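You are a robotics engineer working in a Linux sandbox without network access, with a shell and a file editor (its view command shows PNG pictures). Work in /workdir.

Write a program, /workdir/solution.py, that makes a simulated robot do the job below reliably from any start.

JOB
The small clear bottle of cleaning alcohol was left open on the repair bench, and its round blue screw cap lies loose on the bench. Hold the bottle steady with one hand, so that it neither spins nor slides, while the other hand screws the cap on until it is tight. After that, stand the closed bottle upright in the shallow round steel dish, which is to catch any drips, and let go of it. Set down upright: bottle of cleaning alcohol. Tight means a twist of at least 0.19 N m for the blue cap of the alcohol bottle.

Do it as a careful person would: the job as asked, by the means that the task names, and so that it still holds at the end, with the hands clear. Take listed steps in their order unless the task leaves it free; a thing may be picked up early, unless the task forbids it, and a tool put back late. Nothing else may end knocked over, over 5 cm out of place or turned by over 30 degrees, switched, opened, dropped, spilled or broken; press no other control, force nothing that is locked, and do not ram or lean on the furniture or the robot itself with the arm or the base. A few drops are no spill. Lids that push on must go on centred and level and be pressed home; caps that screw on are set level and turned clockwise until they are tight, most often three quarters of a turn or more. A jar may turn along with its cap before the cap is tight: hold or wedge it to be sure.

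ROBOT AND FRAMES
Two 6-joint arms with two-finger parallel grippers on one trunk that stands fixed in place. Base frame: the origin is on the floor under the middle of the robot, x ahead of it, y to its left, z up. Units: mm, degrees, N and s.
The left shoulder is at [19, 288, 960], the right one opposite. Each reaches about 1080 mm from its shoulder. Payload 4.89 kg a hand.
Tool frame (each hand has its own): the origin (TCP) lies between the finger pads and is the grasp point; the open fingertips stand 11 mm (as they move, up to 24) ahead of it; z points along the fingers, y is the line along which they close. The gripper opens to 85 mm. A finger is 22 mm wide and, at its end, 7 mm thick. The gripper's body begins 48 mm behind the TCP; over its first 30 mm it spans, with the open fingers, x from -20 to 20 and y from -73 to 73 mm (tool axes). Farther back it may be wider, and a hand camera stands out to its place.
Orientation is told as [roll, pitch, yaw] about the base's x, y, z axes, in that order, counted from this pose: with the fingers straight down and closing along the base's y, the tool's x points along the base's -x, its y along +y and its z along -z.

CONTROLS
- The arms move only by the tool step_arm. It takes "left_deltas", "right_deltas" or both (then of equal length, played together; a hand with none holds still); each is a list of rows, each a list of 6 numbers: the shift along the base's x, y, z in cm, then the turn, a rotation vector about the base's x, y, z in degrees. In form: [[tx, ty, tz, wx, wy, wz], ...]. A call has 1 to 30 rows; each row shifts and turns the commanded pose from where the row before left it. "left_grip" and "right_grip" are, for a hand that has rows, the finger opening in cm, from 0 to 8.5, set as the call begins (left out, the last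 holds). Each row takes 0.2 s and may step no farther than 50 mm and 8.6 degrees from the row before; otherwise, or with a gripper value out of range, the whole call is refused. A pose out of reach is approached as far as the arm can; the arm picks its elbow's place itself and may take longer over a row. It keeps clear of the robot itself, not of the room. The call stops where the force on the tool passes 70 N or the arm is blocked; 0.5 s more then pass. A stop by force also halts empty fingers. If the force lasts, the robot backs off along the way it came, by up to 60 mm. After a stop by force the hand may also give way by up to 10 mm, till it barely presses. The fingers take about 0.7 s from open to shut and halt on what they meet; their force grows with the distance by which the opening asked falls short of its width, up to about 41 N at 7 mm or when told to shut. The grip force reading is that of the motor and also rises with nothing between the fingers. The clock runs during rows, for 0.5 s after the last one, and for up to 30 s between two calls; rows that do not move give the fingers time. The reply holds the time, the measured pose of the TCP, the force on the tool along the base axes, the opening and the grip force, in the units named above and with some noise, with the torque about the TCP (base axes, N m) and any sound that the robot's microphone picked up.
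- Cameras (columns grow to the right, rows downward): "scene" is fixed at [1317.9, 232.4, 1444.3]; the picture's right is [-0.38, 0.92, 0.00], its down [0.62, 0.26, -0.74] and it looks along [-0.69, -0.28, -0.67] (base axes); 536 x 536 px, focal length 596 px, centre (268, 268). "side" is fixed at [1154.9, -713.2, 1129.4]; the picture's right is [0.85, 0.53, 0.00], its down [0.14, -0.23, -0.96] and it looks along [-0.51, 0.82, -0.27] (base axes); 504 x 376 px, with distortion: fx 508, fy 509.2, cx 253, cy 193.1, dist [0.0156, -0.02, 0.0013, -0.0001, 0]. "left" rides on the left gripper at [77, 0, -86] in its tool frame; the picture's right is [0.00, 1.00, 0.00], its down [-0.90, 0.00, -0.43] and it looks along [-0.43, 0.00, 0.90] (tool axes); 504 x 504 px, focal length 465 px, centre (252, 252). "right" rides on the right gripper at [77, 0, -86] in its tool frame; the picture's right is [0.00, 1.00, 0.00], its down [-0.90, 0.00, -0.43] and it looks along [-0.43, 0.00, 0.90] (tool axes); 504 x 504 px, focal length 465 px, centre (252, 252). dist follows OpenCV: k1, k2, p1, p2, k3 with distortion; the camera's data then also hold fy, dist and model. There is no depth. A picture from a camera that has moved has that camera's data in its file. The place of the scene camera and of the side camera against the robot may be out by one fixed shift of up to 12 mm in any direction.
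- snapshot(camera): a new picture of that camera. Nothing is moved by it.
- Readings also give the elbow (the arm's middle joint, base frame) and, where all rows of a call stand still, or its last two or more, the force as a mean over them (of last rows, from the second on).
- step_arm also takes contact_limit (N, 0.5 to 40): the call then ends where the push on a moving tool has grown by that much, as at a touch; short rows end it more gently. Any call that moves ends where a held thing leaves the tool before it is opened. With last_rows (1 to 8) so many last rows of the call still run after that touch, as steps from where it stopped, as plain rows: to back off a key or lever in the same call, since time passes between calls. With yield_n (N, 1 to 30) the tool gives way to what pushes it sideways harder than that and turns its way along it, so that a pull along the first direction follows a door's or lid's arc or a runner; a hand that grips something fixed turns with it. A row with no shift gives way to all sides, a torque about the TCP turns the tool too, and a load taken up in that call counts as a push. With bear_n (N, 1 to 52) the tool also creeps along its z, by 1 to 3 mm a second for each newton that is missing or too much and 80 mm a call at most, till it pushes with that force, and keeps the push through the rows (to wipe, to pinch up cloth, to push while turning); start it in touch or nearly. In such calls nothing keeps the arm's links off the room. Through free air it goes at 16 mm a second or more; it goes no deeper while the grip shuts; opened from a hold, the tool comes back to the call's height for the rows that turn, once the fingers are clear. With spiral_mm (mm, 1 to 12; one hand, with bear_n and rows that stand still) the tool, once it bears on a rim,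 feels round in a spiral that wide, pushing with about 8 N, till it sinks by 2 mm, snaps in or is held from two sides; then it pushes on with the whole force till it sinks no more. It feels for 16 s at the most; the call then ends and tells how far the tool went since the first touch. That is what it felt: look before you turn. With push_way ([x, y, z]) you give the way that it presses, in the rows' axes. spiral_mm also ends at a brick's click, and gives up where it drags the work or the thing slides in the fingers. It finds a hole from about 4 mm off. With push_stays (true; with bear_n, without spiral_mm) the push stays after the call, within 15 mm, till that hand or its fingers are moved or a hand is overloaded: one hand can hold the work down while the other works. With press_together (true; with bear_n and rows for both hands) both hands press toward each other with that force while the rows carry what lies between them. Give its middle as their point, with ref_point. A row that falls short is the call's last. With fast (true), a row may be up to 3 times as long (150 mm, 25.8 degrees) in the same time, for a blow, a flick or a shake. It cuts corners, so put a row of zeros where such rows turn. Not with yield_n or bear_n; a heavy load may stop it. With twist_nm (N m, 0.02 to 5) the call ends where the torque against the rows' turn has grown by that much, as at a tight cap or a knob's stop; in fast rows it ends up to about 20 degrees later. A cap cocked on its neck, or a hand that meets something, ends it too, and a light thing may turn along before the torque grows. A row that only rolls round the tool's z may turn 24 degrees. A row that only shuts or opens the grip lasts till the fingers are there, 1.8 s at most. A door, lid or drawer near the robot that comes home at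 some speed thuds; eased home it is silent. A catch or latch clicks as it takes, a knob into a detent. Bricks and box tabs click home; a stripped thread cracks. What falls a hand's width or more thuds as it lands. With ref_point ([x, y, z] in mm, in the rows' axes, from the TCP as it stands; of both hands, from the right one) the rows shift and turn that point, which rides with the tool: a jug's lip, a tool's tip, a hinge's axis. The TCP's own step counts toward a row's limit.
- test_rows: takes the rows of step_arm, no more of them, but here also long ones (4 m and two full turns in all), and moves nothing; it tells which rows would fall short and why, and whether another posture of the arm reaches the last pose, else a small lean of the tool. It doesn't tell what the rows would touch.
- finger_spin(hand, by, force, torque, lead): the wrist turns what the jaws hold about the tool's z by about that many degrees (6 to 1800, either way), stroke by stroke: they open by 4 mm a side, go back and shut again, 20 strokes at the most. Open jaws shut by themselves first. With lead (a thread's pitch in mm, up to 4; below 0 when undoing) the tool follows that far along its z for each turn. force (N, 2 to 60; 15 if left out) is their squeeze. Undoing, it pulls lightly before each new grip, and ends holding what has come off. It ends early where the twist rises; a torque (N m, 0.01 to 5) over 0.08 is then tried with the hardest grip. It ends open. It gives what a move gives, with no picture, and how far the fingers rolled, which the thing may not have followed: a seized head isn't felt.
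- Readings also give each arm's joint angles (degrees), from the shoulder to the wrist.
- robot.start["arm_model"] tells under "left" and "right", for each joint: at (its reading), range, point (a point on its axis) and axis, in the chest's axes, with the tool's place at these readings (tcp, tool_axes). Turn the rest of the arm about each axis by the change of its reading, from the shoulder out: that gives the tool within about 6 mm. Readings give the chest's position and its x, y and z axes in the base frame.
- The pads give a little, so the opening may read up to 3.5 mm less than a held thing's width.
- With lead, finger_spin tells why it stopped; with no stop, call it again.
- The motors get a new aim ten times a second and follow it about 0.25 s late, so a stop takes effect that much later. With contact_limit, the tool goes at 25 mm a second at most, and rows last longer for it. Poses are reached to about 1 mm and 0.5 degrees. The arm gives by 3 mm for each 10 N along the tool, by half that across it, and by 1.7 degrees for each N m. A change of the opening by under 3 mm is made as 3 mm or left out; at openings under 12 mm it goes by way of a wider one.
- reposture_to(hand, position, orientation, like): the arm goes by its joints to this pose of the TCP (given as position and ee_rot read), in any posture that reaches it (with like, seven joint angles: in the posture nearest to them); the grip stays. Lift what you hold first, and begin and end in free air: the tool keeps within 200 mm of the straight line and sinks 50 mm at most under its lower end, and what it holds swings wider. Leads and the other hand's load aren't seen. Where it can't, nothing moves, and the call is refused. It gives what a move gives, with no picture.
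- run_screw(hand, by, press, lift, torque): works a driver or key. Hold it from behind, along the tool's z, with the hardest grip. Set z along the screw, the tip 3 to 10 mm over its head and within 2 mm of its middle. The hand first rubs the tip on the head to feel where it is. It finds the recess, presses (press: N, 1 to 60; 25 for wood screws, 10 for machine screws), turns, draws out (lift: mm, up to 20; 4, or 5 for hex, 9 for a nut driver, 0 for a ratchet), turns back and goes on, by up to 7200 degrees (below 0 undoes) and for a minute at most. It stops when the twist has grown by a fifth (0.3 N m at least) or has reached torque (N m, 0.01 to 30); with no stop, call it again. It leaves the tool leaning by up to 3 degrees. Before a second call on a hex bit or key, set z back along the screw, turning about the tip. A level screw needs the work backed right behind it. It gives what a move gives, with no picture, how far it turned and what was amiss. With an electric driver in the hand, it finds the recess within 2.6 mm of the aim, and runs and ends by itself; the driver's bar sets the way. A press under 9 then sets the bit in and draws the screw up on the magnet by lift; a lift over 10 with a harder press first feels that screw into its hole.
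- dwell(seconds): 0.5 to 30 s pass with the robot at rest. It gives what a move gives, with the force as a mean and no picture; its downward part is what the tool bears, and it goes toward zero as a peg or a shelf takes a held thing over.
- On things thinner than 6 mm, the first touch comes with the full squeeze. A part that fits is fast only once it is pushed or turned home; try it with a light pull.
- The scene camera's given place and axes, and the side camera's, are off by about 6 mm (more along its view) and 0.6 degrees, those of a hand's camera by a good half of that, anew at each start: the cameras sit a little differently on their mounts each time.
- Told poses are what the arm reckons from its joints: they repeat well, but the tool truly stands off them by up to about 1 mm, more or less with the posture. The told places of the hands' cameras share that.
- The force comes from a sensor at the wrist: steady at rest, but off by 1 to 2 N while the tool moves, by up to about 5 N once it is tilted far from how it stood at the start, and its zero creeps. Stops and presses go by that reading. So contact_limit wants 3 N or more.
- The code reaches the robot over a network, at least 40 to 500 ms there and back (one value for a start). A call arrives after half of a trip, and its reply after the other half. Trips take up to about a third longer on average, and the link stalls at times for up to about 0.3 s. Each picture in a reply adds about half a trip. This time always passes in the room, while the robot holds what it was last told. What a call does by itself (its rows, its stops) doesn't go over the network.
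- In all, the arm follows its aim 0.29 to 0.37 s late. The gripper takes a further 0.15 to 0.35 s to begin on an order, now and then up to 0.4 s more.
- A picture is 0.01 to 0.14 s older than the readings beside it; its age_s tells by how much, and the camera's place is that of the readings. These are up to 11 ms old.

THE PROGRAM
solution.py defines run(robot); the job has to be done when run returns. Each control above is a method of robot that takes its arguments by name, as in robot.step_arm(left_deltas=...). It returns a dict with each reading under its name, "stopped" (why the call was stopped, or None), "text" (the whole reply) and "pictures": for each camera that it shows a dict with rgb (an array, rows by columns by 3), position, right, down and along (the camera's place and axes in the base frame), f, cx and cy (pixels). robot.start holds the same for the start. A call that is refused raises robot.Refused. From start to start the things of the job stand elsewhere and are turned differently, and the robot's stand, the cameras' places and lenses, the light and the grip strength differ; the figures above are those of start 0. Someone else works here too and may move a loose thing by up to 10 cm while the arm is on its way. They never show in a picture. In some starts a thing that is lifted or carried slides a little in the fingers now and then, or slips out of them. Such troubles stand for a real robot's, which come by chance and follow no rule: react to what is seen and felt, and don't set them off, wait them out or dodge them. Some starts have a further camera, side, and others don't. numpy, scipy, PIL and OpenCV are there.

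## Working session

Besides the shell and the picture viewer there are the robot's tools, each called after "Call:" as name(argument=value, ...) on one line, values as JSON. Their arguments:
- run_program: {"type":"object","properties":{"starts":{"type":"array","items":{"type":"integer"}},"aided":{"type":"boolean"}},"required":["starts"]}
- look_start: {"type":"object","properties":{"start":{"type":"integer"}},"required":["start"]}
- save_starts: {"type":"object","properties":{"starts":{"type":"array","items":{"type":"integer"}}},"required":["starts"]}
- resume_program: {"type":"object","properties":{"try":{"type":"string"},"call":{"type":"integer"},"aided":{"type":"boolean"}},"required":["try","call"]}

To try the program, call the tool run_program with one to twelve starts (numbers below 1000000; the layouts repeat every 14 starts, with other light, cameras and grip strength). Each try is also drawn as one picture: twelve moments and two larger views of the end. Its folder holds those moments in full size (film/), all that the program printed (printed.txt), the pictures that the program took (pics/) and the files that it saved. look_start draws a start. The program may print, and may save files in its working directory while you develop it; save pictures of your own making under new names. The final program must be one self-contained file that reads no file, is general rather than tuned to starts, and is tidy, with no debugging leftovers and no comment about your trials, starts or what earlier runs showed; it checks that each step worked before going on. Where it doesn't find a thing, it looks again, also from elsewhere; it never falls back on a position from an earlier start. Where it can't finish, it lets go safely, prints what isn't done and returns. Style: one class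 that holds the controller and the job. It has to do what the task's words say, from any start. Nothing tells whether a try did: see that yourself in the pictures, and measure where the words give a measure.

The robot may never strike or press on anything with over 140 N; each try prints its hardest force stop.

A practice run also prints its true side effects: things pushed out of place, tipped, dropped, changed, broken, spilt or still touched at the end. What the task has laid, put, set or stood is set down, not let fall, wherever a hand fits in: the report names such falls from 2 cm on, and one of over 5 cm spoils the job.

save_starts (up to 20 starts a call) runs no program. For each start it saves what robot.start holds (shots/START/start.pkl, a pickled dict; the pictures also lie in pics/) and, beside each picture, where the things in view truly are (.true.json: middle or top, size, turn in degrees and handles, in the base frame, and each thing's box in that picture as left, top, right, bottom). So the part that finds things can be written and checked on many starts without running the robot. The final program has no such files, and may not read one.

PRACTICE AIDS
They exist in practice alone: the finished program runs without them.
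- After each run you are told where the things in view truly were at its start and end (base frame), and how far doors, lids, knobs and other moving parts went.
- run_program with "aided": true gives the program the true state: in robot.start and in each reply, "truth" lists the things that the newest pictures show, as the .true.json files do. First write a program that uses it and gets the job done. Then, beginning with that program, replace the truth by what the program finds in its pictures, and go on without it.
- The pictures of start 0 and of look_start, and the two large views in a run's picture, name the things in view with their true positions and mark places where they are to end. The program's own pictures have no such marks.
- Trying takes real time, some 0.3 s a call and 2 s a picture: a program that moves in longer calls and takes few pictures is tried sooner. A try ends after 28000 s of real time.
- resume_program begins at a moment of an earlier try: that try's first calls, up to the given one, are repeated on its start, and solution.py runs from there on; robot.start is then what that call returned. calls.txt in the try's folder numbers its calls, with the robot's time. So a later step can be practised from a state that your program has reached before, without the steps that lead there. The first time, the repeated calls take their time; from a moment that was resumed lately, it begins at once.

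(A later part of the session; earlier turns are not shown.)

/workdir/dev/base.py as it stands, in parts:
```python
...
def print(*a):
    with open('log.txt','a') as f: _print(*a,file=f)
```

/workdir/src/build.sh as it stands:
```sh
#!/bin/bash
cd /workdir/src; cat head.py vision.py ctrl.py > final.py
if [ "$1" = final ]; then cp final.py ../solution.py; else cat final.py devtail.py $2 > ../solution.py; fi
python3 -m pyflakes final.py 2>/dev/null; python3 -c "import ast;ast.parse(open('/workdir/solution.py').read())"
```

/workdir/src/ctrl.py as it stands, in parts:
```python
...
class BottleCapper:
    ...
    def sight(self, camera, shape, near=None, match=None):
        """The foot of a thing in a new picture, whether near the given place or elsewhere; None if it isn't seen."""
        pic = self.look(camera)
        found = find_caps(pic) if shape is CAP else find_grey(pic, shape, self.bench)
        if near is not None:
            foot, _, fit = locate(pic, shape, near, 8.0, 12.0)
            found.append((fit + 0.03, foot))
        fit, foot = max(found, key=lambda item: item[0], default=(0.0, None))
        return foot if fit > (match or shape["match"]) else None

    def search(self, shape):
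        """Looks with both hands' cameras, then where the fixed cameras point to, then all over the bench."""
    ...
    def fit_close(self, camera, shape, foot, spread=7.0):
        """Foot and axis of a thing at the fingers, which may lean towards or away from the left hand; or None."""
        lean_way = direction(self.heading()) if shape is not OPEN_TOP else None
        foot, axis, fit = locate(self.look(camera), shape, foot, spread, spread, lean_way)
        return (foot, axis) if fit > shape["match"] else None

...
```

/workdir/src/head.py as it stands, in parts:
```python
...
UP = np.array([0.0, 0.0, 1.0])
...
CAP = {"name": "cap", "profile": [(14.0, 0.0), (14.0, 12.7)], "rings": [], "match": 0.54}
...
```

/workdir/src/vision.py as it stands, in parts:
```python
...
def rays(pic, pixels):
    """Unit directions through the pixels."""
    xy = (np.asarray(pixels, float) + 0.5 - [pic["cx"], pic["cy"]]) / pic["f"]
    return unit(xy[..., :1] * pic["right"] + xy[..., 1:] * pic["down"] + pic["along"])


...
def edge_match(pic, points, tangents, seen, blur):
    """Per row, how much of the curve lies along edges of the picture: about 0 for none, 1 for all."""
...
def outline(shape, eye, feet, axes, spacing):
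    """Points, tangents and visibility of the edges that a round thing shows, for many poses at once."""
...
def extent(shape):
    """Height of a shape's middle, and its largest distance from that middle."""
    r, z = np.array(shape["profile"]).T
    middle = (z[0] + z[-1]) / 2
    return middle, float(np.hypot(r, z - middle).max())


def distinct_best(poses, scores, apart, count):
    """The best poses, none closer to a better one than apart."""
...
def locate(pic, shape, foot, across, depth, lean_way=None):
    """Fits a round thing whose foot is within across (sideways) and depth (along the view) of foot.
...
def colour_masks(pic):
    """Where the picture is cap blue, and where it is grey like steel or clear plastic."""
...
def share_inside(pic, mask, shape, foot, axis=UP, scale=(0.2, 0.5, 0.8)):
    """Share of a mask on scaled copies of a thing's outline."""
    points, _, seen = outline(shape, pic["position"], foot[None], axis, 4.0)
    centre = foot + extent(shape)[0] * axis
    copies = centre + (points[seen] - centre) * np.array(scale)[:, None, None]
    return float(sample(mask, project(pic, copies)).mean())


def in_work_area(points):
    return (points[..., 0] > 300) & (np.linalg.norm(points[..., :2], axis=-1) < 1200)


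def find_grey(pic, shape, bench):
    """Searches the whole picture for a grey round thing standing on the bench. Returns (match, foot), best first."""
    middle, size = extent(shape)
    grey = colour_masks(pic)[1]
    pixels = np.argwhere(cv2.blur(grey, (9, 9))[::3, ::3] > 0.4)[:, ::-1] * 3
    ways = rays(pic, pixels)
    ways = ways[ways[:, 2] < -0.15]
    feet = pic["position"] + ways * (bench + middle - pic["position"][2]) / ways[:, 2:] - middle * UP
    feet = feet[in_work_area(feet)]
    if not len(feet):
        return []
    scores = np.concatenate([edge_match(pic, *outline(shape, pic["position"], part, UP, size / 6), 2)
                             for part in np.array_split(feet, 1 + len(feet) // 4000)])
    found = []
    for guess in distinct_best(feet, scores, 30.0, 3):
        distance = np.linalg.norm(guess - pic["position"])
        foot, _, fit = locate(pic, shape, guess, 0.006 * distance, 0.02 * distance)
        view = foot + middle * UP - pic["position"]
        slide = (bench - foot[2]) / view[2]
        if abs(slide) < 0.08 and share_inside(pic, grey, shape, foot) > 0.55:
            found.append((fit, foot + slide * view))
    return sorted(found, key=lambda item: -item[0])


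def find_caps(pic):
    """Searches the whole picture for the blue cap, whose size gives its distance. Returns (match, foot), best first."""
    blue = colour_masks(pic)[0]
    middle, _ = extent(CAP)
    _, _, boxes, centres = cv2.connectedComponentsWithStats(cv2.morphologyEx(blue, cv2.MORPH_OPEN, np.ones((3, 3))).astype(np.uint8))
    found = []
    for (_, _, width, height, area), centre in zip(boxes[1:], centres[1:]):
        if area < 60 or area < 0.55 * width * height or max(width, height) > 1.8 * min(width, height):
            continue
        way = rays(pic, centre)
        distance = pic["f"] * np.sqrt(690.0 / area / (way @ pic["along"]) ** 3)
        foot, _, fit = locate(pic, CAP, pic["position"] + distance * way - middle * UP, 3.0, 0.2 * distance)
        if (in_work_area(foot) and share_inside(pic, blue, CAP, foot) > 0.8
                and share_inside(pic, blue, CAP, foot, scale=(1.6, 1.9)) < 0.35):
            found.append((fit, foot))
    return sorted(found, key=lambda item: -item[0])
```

Call:
run_program(starts=[0,2])

```text
start 0: the program ran to its end; ended at 112 s after 87 calls; force stops 0; side effects: none; picture: runs/008_start0/film.png
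truly, at the start (base frame, mm): bottle of cleaning alcohol middle [828.0, -79.0, 810.0], turned 68.0 degrees; steel screw dish middle [992.0, 13.0, 772.0], turned 59.0 degrees; white cotton wipe middle [644.0, -243.0, 760.0], its own corners [[608.0, -204.0, 760.0], [609.0, -275.0, 760.0], [679.0, -282.0, 760.0], [678.0, -211.0, 760.0]], 100% lying open; blue cap of the alcohol bottle middle [760.0, -130.0, 766.0], turned -90.0 degrees
truly, at the end (base frame, mm): bottle of cleaning alcohol middle [992.0, 10.0, 814.0], turned 105.0 degrees; steel screw dish middle [992.0, 13.0, 772.0], turned 59.0 degrees; blue cap of the alcohol bottle middle [992.0, 10.0, 860.0], turned 109.0 degrees; brown power board middle [900.0, -230.0, 773.0], turned -82.0 degrees; white diffuser plate middle [1025.0, 305.0, 761.0], turned 0.0 degrees; small drawer marked FEET middle [1188.0, -190.0, 967.0], slid to 0.0 (shut 0.0, open 110.0); small drawer marked RESISTORS middle [1188.0, -78.0, 967.0], slid to 0.0 (shut 0.0, open 110.0); brown capacitor middle [1172.0, -78.0, 853.0], turned 0.0 degrees; glass rinsing cup middle [1070.0, -230.0, 785.0], turned -90.0 degrees; small drawer marked LENSES middle [1188.0, -190.0, 911.0], slid to 0.0 (shut 0.0, open 110.0); small drawer marked CAPS 400V middle [1188.0, -78.0, 855.0], slid to 0.0 (shut 0.0, open 110.0); small drawer marked FUSES middle [1188.0, -78.0, 911.0], slid to 0.0 (shut 0.0, open 110.0); small drawer marked SCREWS middle [1188.0, -78.0, 799.0], slid to 0.0 (shut 0.0, open 110.0); small drawer marked SALVAGE middle [1188.0, -302.0, 967.0], slid to 0.0 (shut 0.0, open 110.0); small drawer marked SPACERS middle [1188.0, -190.0, 855.0], slid to 0.0 (shut 0.0, open 110.0); small drawer marked CELLS middle [1188.0, -302.0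, 911.0], slid to 0.0 (shut 0.0, open 110.0)
truly, parts that move: small drawer marked SCREWS slides from 0 (shut) to 110 (open) mm: 0 at the start, 0 to 0 on the way, 0 at the end; small drawer marked CAPS 400V slides from 0 (shut) to 110 (open) mm: 0 at the start, 0 to 0 on the way, 0 at the end; small drawer marked RESISTORS slides from 0 (shut) to 110 (open) mm: 0 at the start, 0 to 0 on the way, 0 at the end; small drawer marked CLIPS slides from 0 (shut) to 110 (open) mm: 0 at the start, 0 to 0 on the way, 0 at the end; small drawer marked SPACERS slides from 0 (shut) to 110 (open) mm: 0 at the start, 0 to 0 on the way, 0 at the end; small drawer marked LENSES slides from 0 (shut) to 110 (open) mm: 0 at the start, 0 to 0 on the way, 0 at the end; small drawer marked FEET slides from 0 (shut) to 110 (open) mm: 0 at the start, 0 to 0 on the way, 0 at the end; small drawer marked CAPS 35V slides from 0 (shut) to 110 (open) mm: 0 at the start, 0 to 0 on the way, 0 at the end
Done: the cap is tight and the bottle stands in the dish.

start 2: the program ran to its end; ended at 150 s after 102 calls; force stops 0; side effects: none; picture: runs/008_start2/film.png
truly, at the start (base frame, mm): bottle of cleaning alcohol middle [920.0, -41.0, 810.0], turned 40.0 degrees; steel screw dish middle [1020.0, 83.0, 772.0], turned -23.0 degrees; white cotton wipe middle [644.0, -193.0, 760.0], its own corners [[608.0, -154.0, 760.0], [609.0, -225.0, 760.0], [679.0, -232.0, 760.0], [678.0, -161.0, 760.0]], 100% lying open; blue cap of the alcohol bottle middle [756.0, -80.0, 766.0], turned -90.0 degrees; brown power board middle [896.0, -180.0, 773.0], turned -82.0 degrees; white diffuser plate middle [1021.0, 355.0, 761.0], turned 0.0 degrees
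truly, at the end (base frame, mm): bottle of cleaning alcohol middle [1022.0, 85.0, 814.0], turned 73.0 degrees; steel screw dish middle [1020.0, 83.0, 772.0], turned -23.0 degrees; blue cap of the alcohol bottle middle [1022.0, 85.0, 860.0], turned 121.0 degrees; white diffuser plate middle [1021.0, 355.0, 761.0], turned 0.0 degrees; brown power board middle [896.0, -180.0, 773.0], turned -82.0 degrees; brown capacitor middle [1164.0, 0.0, 853.0], turned 0.0 degrees; brown capacitor middle [1172.0, -28.0, 853.0], turned 0.0 degrees; small drawer marked RESISTORS middle [1188.0, -28.0, 967.0], slid to 0.0 (shut 0.0, open 110.0); small drawer marked CAPS 400V middle [1188.0, -28.0, 855.0], slid to 0.0 (shut 0.0, open 110.0); small drawer marked SCREWS middle [1188.0, -28.0, 799.0], slid to 0.0 (shut 0.0, open 110.0); glass rinsing cup middle [1066.0, -180.0, 785.0], turned -90.0 degrees; small drawer marked FUSES middle [1188.0, -28.0, 911.0], slid to 0.0 (shut 0.0, open 110.0); small drawer marked SPACERS middle [1188.0, -140.0, 855.0], slid to 0.0 (shut 0.0, open 110.0); small parts cabinet middle [1195.0, -140.0, 884.0], turned -90.0 degrees; white cotton wipe middle [644.0, -193.0, 760.0], its own corners [[608.0, -154.0, 760.0], [609.0, -225.0, 760.0], [679.0, -232.0, 760.0], [678.0, -161.0, 760.0]], 100% lying open; small drawer marked CLIPS middle [1188.0, -140.0, 799.0], slid to 0.0 (shut 0.0, open 110.0)
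truly, parts that move: small drawer marked FUSES slides from 0 (shut) to 110 (open) mm: 0 at the start, 0 to 0 on the way, 0 at the end; small drawer marked CAPS 400V slides from 0 (shut) to 110 (open) mm: 0 at the start, 0 to 0 on the way, 0 at the end; small drawer marked SCREWS slides from 0 (shut) to 110 (open) mm: 0 at the start, 0 to 0 on the way, 0 at the end; small drawer marked LENSES slides from 0 (shut) to 110 (open) mm: 0 at the start, 0 to 0 on the way, 0 at the end; small drawer marked SPACERS slides from 0 (shut) to 110 (open) mm: 0 at the start, 0 to 0 on the way, 0 at the end; small drawer marked RESISTORS slides from 0 (shut) to 110 (open) mm: 0 at the start, 0 to 0 on the way, 0 at the end; small drawer marked CLIPS slides from 0 (shut) to 110 (open) mm: 0 at the start, 0 to 0 on the way, 0 at the end; small drawer marked CAPS 35V slides from 0 (shut) to 110 (open) mm: 0 at the start, 0 to 0 on the way, 0 at the end
Done: the cap is tight and the bottle stands in the dish.
```

```bash
cd /workdir; cut -c1-190 runs/008_start2/log.txt
```

```text
 > survey t=0.0
    1 t=3.9 l [540.1, 219.6, 1019.5] [-0.6, 70.2, 151.2] w 85.1 0.1 F [-1.6, -3.5, 0.5] Tz 0.57 
  > search t=3.9
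   . sight(right, cap) = [758.1 -78.  755.6]  #2  0.91
  < search(cap) = [758.1 -78.  755.6]
    3 t=6.6 r [581.8, -160.6, 1039.7] [0.1, -14.9, 25.2] w 85.1 0.1 F [0.5, -0.5, 0.6] Tz 0.04 
  . sight(right, cap, [758.1 -78.  755.6]) = [759.2 -78.6 756.3]  #4  0.90 0.90
  > search t=6.6
   . sight(left, dish) = [1018.8   79.8  756.3]  #5  0.68 0.36 0.31
  < search(dish) = [1018.8   79.8  756.3]
  > search t=6.6
   . sight(left, bottle) = [920.7 -45.5 756.3]  #6  0.76 0.40 0.28
  < search(bottle) = [920.7 -45.5 756.3]
 < survey() = None
 > hold_bottle t=6.6
  . plan() = ([860.7 -45.5 756.3], -52.4)  #6 
    7 t=12.2 l [813.2, 92.8, 911.3] [-0.2, 78.8, 127.5] w 85.1 0.0 F [-1.8, -2.5, -0.4] Tz 0.51 
  . sight(left, bottle, [920.7 -45.5 756.3]) = [919.  -44.1 757.2]  #8  0.69 0.16 0.18 0.69
    9 t=14.5 l [841.2, 58.0, 821.5] [2.2, 79.0, 129.7] w 85.1 0.2 F [-1.1, -2.3, -0.6] Tz 0.42 
  . sight(left, bottle, [919.  -44.1 757.2]) = [919.4 -43.7 759. ]  #10  0.70 0.27 0.24 0.70
    11 t=16.9 l [873.6, 15.3, 812.7] [-0.2, 79.0, 127.4] w 85.1 0.2 F [-1.3, -2.1, 0.1] Tz 0.45 
  . sight(left, bottle, [919.4 -43.7 759. ]) = [918.6 -42.9 759. ]  #12  0.74 0.28 0.23 0.74
  > grip_bottle t=16.9
     13 t=19.8 l [916.5, -39.7, 813.1] [-0.2, 79.0, 127.3] w 85.1 0.0 F [-1.2, -2.2, -0.3] Tz 0.41 
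   . fit_close(left, top, [918.6 -42.9 759. ], 12.0) = ([919.5 -43.1 759.3], [0. 0. 1.])  #14  0.72
     15 t=23.3 l [916.6, -39.4, 813.2] [-0.3, 79.0, 127.3] w 47.6 37.8 F [-1.1, -2.2, -0.1] Tz 0.41 
   . fit_close(left, top, [919.5 -43.1 759.3]) = ([919.3 -43.2 759.4], [0. 0. 1.])  #16  0.73
  < grip_bottle(-52.4, top) = True
 < hold_bottle() = None
 > close_bottle t=23.3
  . fit_close(left, cap, [919.3 -43.2 853.6]) = None  #17  0.30
  > pick_cap t=23.3
   . sight(right, cap, [759.2 -78.6 756.3]) = [759.3 -78.5 756.3]  #18  0.90 0.90
   . plan() = ([859.3 -43.2 759.4], -52.4)  #18 
     19 t=26.9 r [582.5, -160.6, 1039.9] [-0.2, -15.5, 24.7] w 85.1 0.1 F [-0.2, -0.1, 0.8] Tz 0.0 
   > shift_bottle t=26.9
      20 t=28.2 l [916.3, -39.4, 819.0] [-0.3, 79.0, 127.3] w 47.6 37.6 F [-1.5, -2.6, -1.6] Tz 0.48 
      21 t=30.1 l [886.7, -40.1, 819.2] [-0.3, 79.0, 127.3] w 47.6 37.6 F [-1.3, -2.3, -1.2] Tz 0.45 
      22 t=31.8 l [856.6, -40.2, 819.6] [-0.3, 79.0, 127.3] w 47.6 37.2 F [-0.9, -2.3, -1.1] Tz 0.41 
      23 t=33.7 l [856.7, -40.4, 813.1] [-0.3, 79.0, 127.3] w 47.6 37.4 F [-1.3, -2.4, 0.5] Tz 0.45 stopped in row 5 (left hand): the force on the tool changed by as much as was asked; the c
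      24 t=35.6 l [856.7, -40.4, 813.1] [-0.3, 79.0, 127.3] w 85.1 0.0 F [-1.4, -2.3, -0.1] Tz 0.47 
    > grip_bottle t=35.6
       25 t=37.0 l [856.7, -40.4, 813.1] [-0.3, 79.0, 127.3] w 85.1 0.0 F [-1.5, -2.6, -0.2] Tz 0.51 
     . fit_close(left, top, [859.1 -43.6 759.4], 12.0) = ([859.6 -44.3 759.5], [0. 0. 1.])  #26  0.74
       27 t=40.4 l [856.6, -40.3, 813.1] [-0.3, 79.0, 127.3] w 47.6 37.4 F [-1.5, -2.6, 0.1] Tz 0.49 
     . fit_close(left, top, [859.6 -44.3 759.5]) = ([859.6 -44.3 759.6], [0. 0. 1.])  #28  0.75
    < grip_bottle(-52.4, top) = True
   < shift_bottle([859.3 -43.2 759.4], -52.4) = None
     29 t=43.4 r [758.7, -78.2, 971.1] [-0.2, -0.1, 24.3] w 45.1 0.0 F [-0.2, -0.2, 0.3] Tz 0.01 
     30 t=44.9 r [758.6, -78.3, 971.3] [-0.2, -0.2, 49.7] w 45.1 0.1 F [-0.5, 0.1, 0.4] Tz 0.0 
     31 t=46.7 r [760.2, -78.9, 876.3] [0.3, 0.3, 50.1] w 45.1 0.1 F [-0.2, -0.1, 0.3] Tz 0.01 
   . sight(right, cap, [759.3 -78.5 756.3]) = [756.2 -79.6 759.2]  #32  0.92 0.92
     33 t=48.8 r [756.1, -79.6, 809.7] [-0.2, -0.1, 50.1] w 45.1 0.1 F [-0.5, -0.1, 0.2] Tz -0.01 
   . sight(right, cap, [756.2 -79.6 759.2]) = [756.2 -79.8 759.1]  #34  0.92 0.92
     35 t=50.8 r [755.6, -80.2, 800.6] [-0.2, -0.1, 50.1] w 45.1 0.0 F [-0.7, 0.1, 0.4] Tz 0.01 
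     36 t=53.4 r [755.4, -79.9, 781.7] [-0.1, -0.1, 50.1] w 45.1 0.2 F [0.1, 0.2, 1.1] Tz 0.01 stopped in row 9 (right hand): the force on the tool changed by as much as was asked; the comma
     37 t=54.8 r [755.4, -79.9, 784.8] [-0.2, -0.1, 50.1] w 45.1 0.0 F [0.1, -0.2, 0.1] Tz -0.01 
     38 t=56.5 r [755.4, -79.9, 784.7] [-0.2, -0.1, 50.1] w 29.1 37.9 F [0.0, -0.3, 0.2] Tz -0.01 
  < pick_cap() = True
  > bring_cap t=56.5
     39 t=58.4 r [755.6, -79.3, 905.8] [0.2, 0.1, 50.1] w 29.1 37.2 F [-0.1, 0.1, -0.3] Tz -0.01 
     40 t=59.9 r [777.5, -107.8, 905.6] [0.2, 0.1, 50.1] w 29.1 37.7 F [-0.5, 0.2, -0.1] Tz 0.0 
     41 t=61.9 r [777.3, -107.7, 905.5] [0.3, 0.0, 127.2] w 29.1 38.1 F [-0.5, 0.1, -0.2] Tz 0.01 
     42 t=63.6 r [859.4, -45.0, 906.3] [-0.2, -0.1, 127.7] w 29.1 37.4 F [-0.4, -0.1, -0.1] Tz 0.0 
  < bring_cap() = None
  > set_cap t=63.6
     43 t=65.5 r [860.0, -44.0, 890.9] [-0.2, 0.0, 127.7] w 29.1 37.9 F [-0.3, -0.1, 0.0] Tz 0.01 
   . fit_close(left, cap, [860.  -44.  866.4], 10.0) = ([858.8 -45.6 866.1], [ 0. -0.  1.])  #44  0.68
     45 t=67.6 r [860.5, -43.3, 890.7] [-0.2, -0.1, 127.7] w 29.1 37.1 F [-0.3, 0.1, 0.2] Tz 0.0 
   . fit_close(left, cap, [859.6 -44.3 866.1], 10.0) = ([859.6 -45.  865.9], [ 0. -0.  1.])  #46  0.67
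     47 t=70.7 r [860.6, -42.9, 876.8] [-0.1, -0.1, 127.7] w 29.1 37.8 F [0.6, 0.0, 1.0] Tz 0.01 stopped in row 8 (right hand): the force on the tool changed by as much as was asked; the com
     48 t=72.4 r [860.6, -42.9, 876.8] [-0.1, -0.1, 127.7] w 44.8 0.1 F [-0.1, -0.4, 0.3] Tz 0.0 
  < set_cap() = None
  . fit_close(left, cap, [859.6 -44.3 853.8]) = ([859.5 -44.2 851.8], [ 0. -0.  1.])  #49  0.81
  > screw t=72.4
   > grip_on_neck t=72.4
      50 t=74.4 r [860.6, -42.9, 876.8] [-0.1, -0.1, 127.7] w 44.8 0.0 F [-0.1, -0.2, 0.3] Tz 0.0 
      51 t=76.2 r [860.5, -42.8, 876.8] [-0.1, -0.1, 176.5] w 44.8 0.2 F [0.1, -0.2, 0.7] Tz 0.01 
      52 t=77.5 r [859.6, -44.8, 876.3] [-0.1, -0.1, 176.4] w 44.8 0.1 F [-0.3, 0.0, 0.3] Tz 0.01 
    . fit_close(right, cap, [859.5 -44.2 851.8], 5.0) = ([859.8 -43.4 851.8], [ 0. -0.  1.])  #53  0.88
      54 t=79.6 r [859.4, -43.2, 876.1] [-0.1, -0.1, 176.4] w 44.8 0.1 F [-0.2, -0.2, 0.2] Tz 0.0 
      55 t=81.5 r [859.4, -42.9, 876.3] [-0.2, -0.1, 176.4] w 29.7 37.6 F [0.1, 1.2, 0.3] Tz 0.0 
   < grip_on_neck([859.5 -44.2 851.8], 176.5) = True
     56 t=82.8 r [859.4, -42.9, 876.3] [-0.2, -0.1, 176.4] w 29.7 38.0 F [-0.1, 1.2, 0.6] Tz -0.01 
     57 t=89.7 r [860.2, -43.5, 873.6] [-0.1, -0.2, -55.9] w 29.7 37.4 F [1.1, 0.8, 3.4] Tz 0.02 
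     58 t=91.4 r [860.0, -43.4, 873.6] [0.0, -0.2, -60.6] w 29.7 37.6 F [2.1, -0.4, 3.2] Tz 0.03 
     59 t=93.1 r [860.0, -43.3, 873.6] [0.0, -0.3, -65.4] w 29.7 38.0 F [2.3, -0.7, 3.0] Tz 0.03 
     60 t=94.8 r [860.1, -43.4, 873.5] [-0.1, -0.1, -70.6] w 29.7 38.0 F [2.1, -0.5, 2.9] Tz 0.09 
     61 t=96.6 r [859.9, -43.4, 873.5] [0.0, -0.2, -75.3] w 29.7 37.7 F [2.2, -1.1, 3.0] Tz 0.14 
     62 t=98.3 r [859.8, -43.3, 873.4] [0.0, -0.2, -80.1] w 29.7 37.5 F [2.0, -1.3, 0.9] Tz 0.2 
     63 t=100.0 r [859.9, -43.0, 873.3] [0.1, -0.2, -85.1] w 29.1 37.7 F [1.0, 0.0, 3.1] Tz 0.21 
     64 t=101.7 r [860.0, -43.0, 873.3] [-0.1, 0.0, -90.0] w 28.8 37.9 F [0.2, -0.2, 3.2] Tz 0.3 
     65 t=103.1 r [860.0, -43.0, 873.3] [-0.1, 0.0, -90.0] w 28.8 37.9 F [0.4, -0.2, 3.1] Tz 0.29 
     66 t=105.0 r [859.7, -42.9, 872.4] [-0.1, 0.1, -90.5] w 44.8 0.1 F [-0.2, 0.0, 0.4] Tz 0.0 
     67 t=106.2 r [859.7, -42.9, 872.3] [-0.1, 0.1, -90.5] w 44.8 0.1 F [-0.3, 0.0, 0.4] Tz 0.0 
  < screw([859.5 -44.2 851.8]) = True
    68 t=107.6 r [859.7, -42.9, 872.4] [-0.1, 0.0, -90.5] w 44.8 0.0 F [-0.3, 0.0, 0.4] Tz 0.01 
    69 t=109.1 r [859.7, -42.9, 872.4] [-0.1, 0.1, -52.5] w 44.8 0.0 F [-0.3, -0.3, 0.4] Tz 0.0 
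  . fit_close(left, cap, [859.6 -44.3 853.8]) = ([859.4 -44.6 848.8], [ 0. -0.  1.])  #70  0.83
 < close_bottle() = None
 > stand_in_dish t=109.1
  > carry t=109.1
     71 t=111.7 r [860.0, -43.1, 974.7] [0.0, 0.0, -52.6] w 44.8 0.0 F [-0.5, -0.3, 0.3] Tz 0.0 
     72 t=114.1 r [859.9, -43.1, 974.4] [0.1, 0.0, 55.4] w 44.8 0.1 F [-0.4, 0.3, 0.3] Tz 0.0 
     73 t=115.8 r [881.0, -90.2, 1040.2] [-0.1, -14.9, 54.9] w 44.8 0.0 F [-0.2, 0.0, 0.5] Tz 0.0 
   . sight(right, dish, [1018.8   79.8  756.3]) = [1019.1   82.7  761.5]  #74  0.77 0.21 0.21 0.77
     75 t=117.9 r [880.4, -88.0, 1040.4] [-0.1, -14.8, 54.9] w 44.8 0.0 F [-0.1, -0.6, 0.5] Tz 0.01 
     76 t=119.6 l [856.5, -40.2, 852.4] [-0.2, 79.0, 127.4] w 47.6 38.1 F [-1.5, -2.8, -1.5] Tz 0.51 
   . fit_close(left, cap, [859.6 -44.3 889.1], 9.0) = ([859.3 -44.1 888.1], [ 0. -0.  1.])  #77  0.90
   . sight(right, dish, [1019.1   82.7  761.5]) = [1019.8   83.3  760.9]  #78  0.77 0.21 0.17 0.77
     79 t=123.9 l [943.2, 27.6, 854.0] [-1.7, 79.0, 143.8] w 47.6 37.1 F [-2.3, -3.8, -1.1] Tz 0.7 
   . fit_close(left, cap, [945.1  24.5 889.1], 9.0) = ([946.8  24.6 889.6], [ 0. -0.  1.])  #80  0.88
   . sight(right, dish, [1019.8   83.3  760.9]) = [1018.2   81.8  763.2]  #81  0.49 0.21 0.20 0.49
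     82 t=126.8 l [965.1, 44.7, 853.0] [1.1, 78.9, 151.1] w 47.6 37.2 F [-2.2, -3.7, -0.6] Tz 0.68 
   . fit_close(left, cap, [967.9  42.5 889.1], 9.0) = ([969.4  42.4 888.5], [ 0. -0.  1.])  #83  0.88
   . sight(right, dish, [1018.2   81.8  763.2]) = [1017.6   81.1  764.3]  #84  0.39 0.21 0.16 0.39
     85 t=129.7 l [986.9, 62.5, 853.7] [1.3, 78.9, 155.8] w 47.6 37.8 F [-2.4, -4.2, -0.9] Tz 0.75 
   . fit_close(left, cap, [990.5  60.1 889.1], 9.0) = ([991.6  60.5 889.4], [ 0. -0.  1.])  #86  0.87
   . sight(right, dish, [1017.6   81.1  764.3]) = [1023.6   86.2  756. ]  #87  0.43 0.21 0.19 0.43
     88 t=132.6 l [1009.4, 78.6, 853.1] [-0.1, 79.4, 159.0] w 47.6 37.2 F [-2.7, -4.0, -0.5] Tz 0.75 
   . fit_close(left, cap, [1013.    78.   889.1], 9.0) = ([1013.7   76.7  889.1], [0. 0. 1.])  #89  0.88
   . sight(right, dish, [1023.6   86.2  756. ]) = [1017.3   80.8  765.2]  #90  0.50 0.23 0.20 0.50
     91 t=135.2 l [1012.5, 82.9, 853.2] [-1.1, 78.9, 159.3] w 47.6 37.6 F [-2.4, -4.1, -0.4] Tz 0.73 
   . fit_close(left, cap, [1017.3   80.8  889.1], 9.0) = ([1017.3   81.3  888.9], [ 0. -0.  1.])  #92  0.89
   . sight(right, dish, [1017.3   80.8  765.2]) = [1019.8   83.2  760.8]  #93  0.54 0.20 0.22 0.54
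     94 t=137.9 l [1016.7, 85.3, 853.2] [-1.2, 78.9, 159.3] w 47.6 37.1 F [-2.7, -4.0, -0.3] Tz 0.72 
   . fit_close(left, cap, [1019.8   83.2  889.1], 9.0) = ([1020.9   83.4  888.7], [ 0. -0.  1.])  #95  0.89
   . sight(right, dish, [1019.8   83.2  760.8]) = [1019.7   83.2  760.7]  #96  0.53 0.22 0.20 0.53
   > set_bottle_down t=137.9
      97 t=143.1 l [1016.9, 85.1, 817.0] [-1.0, 78.9, 159.5] w 47.6 37.5 F [-2.4, -3.9, 1.2] Tz 0.72 stopped in row 15 (left hand): the force on the tool changed by as much as was asked; the
      98 t=144.8 l [1016.9, 85.1, 817.0] [-1.0, 78.9, 159.4] w 85.1 0.1 F [-2.6, -3.9, 0.5] Tz 0.72 
      99 t=146.9 l [959.4, 104.7, 822.0] [-1.0, 79.0, 159.4] w 85.1 0.0 F [-2.0, -4.2, 0.6] Tz 0.72 
      100 t=148.4 l [898.2, 126.3, 846.8] [-1.0, 79.0, 159.4] w 85.1 0.0 F [-2.1, -4.5, 0.6] Tz 0.76 
   < set_bottle_down([1020.2   83.6  799.3]) = None
  < carry() = None
  . sight(left, bottle, [1020.7   83.8  761.6]) = [1021.4   82.9  762.3]  #101  0.69 0.22 0.24 0.69
  . sight(right, dish, [1019.7   83.2  760.7]) = [1018.9   82.3  762.3]  #102  0.61 0.21 0.27 0.61
 < stand_in_dish() = None
```

View /workdir/runs/008_start2/film.png

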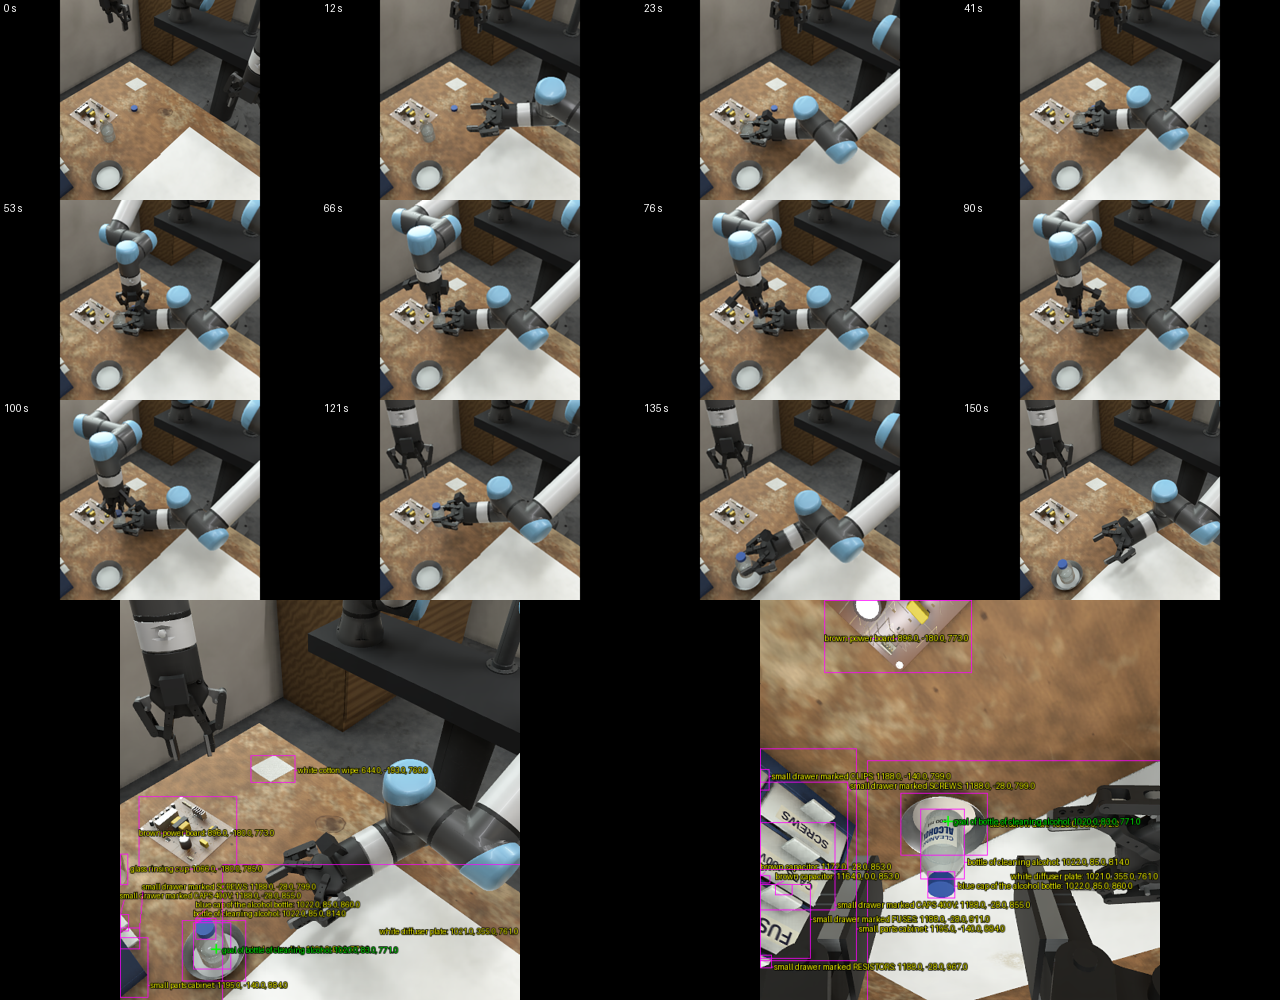

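```bash
cd /workdir/src; python3 - <<'E'
v=open('vision.py').read()
old=v[v.index("def find_grey("):v.index("def find_caps(")]
new='''def find_grey(pic, shape, bench, near):
    """Searches the picture for a grey round thing that stands on the bench. Returns a list of (match, foot)."""
    middle, size = extent(shape)
    grey = colour_masks(pic)[1]
    pixels = np.argwhere(cv2.blur(grey, (9, 9))[::3, ::3] > 0.4)[:, ::-1] * 3
    ways = rays(pic, pixels)
    ways = ways[ways[:, 2] < -0.15]
    feet = pic["position"] + ways * (bench + middle - pic["position"][2]) / ways[:, 2:] - middle * UP
    feet = feet[in_work_area(feet)]
    guesses = [] if near is None else [near]
    if len(feet):
        scores = np.concatenate([edge_match(pic, *outline(shape, pic["position"], part, UP, size / 6), 2)
                                 for part in np.array_split(feet, 1 + len(feet) // 4000)])
        guesses += distinct_best(feet, scores, 30.0, 3)
    found = []
    for guess in guesses:
        distance = np.linalg.norm(guess - pic["position"])
        foot, _, fit = locate(pic, shape, guess, 0.012 * distance, 0.02 * distance)
        view = foot + middle * UP - pic["position"]
        slide = (bench - foot[2]) / view[2]
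        if abs(slide) < 0.08 and share_inside(pic, grey, shape, foot) > 0.5:
            found.append((fit, foot + slide * view * (distance > 330)))
    return found


'''
v=v.replace(old,new)
v=v.replace('''def find_caps(pic):
    """Searches the whole picture for the blue cap, whose size gives its distance. Returns (match, foot), best first."""''','''def find_caps(pic):
    """Searches the picture for the blue cap, whose size gives its distance. Returns a list of (match, foot)."""''')
v=v.replace('''            found.append((fit, foot))
    return sorted(found, key=lambda item: -item[0])''','''            found.append((fit, foot))
    return found''')
open('vision.py','w').write(v)
c=open('ctrl.py').read()
old=c[c.index('''        found = find_caps(pic) if shape is CAP'''):c.index('''        fit, foot = max(found, key''')]
new='''        found = find_caps(pic) if shape is CAP else find_grey(pic, shape, self.bench, near)
        if shape is CAP and near is not None:
            foot, _, fit = locate(pic, shape, near, 8.0, 12.0)
            found.append((fit, foot))
'''
c=c.replace(old,new)
open('ctrl.py','w').write(c)
E
./build.sh dev
cat > ../dev/brief.py <<'E'
import sys,glob,re,os
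# brief summary of runs: brief.py 009
for d in sorted(glob.glob(f'/workdir/runs/{sys.argv[1]}*'),key=lambda s:int(s.split('start')[-1])):
    L=open(d+'/log.txt').read().split('\n'); ev=[]
    for l in L:
        m=re.match(r'\s*> (\w+)',l)
        if m and m.group(1) not in('survey','close_bottle','stand_in_dish','grip_on_neck','bring_cap','set_bottle_down'): ev.append(m.group(1).replace('_bottle','').replace('_cap',''))
        if re.search(r'Tz \S+ \S',l) and 'changed by as much' not in l: ev.append('['+re.split(r'Tz \S+ ',l)[1][:70]+']')
        if '= None  #' in l and 'fit_close(left, cap' not in l: ev.append('(miss '+l.split('(')[1][:14]+l.split('#')[1]+')')
    tz=[float(m) for m in re.findall(r' r .* Tz (\S+)',"\n".join(L))]
    gf=[float(m) for m in re.findall(r' r .* w \S+ (\S+) F',"\n".join(L))]
    print(os.path.basename(d),f'T{max(tz):.2f} g{max(gf):.0f}',' '.join(ev).replace('search search search hold grip','S3HG'),'|',open(d+'/printed.txt').read().strip()[:4])
E
```

```text
(no output)
```

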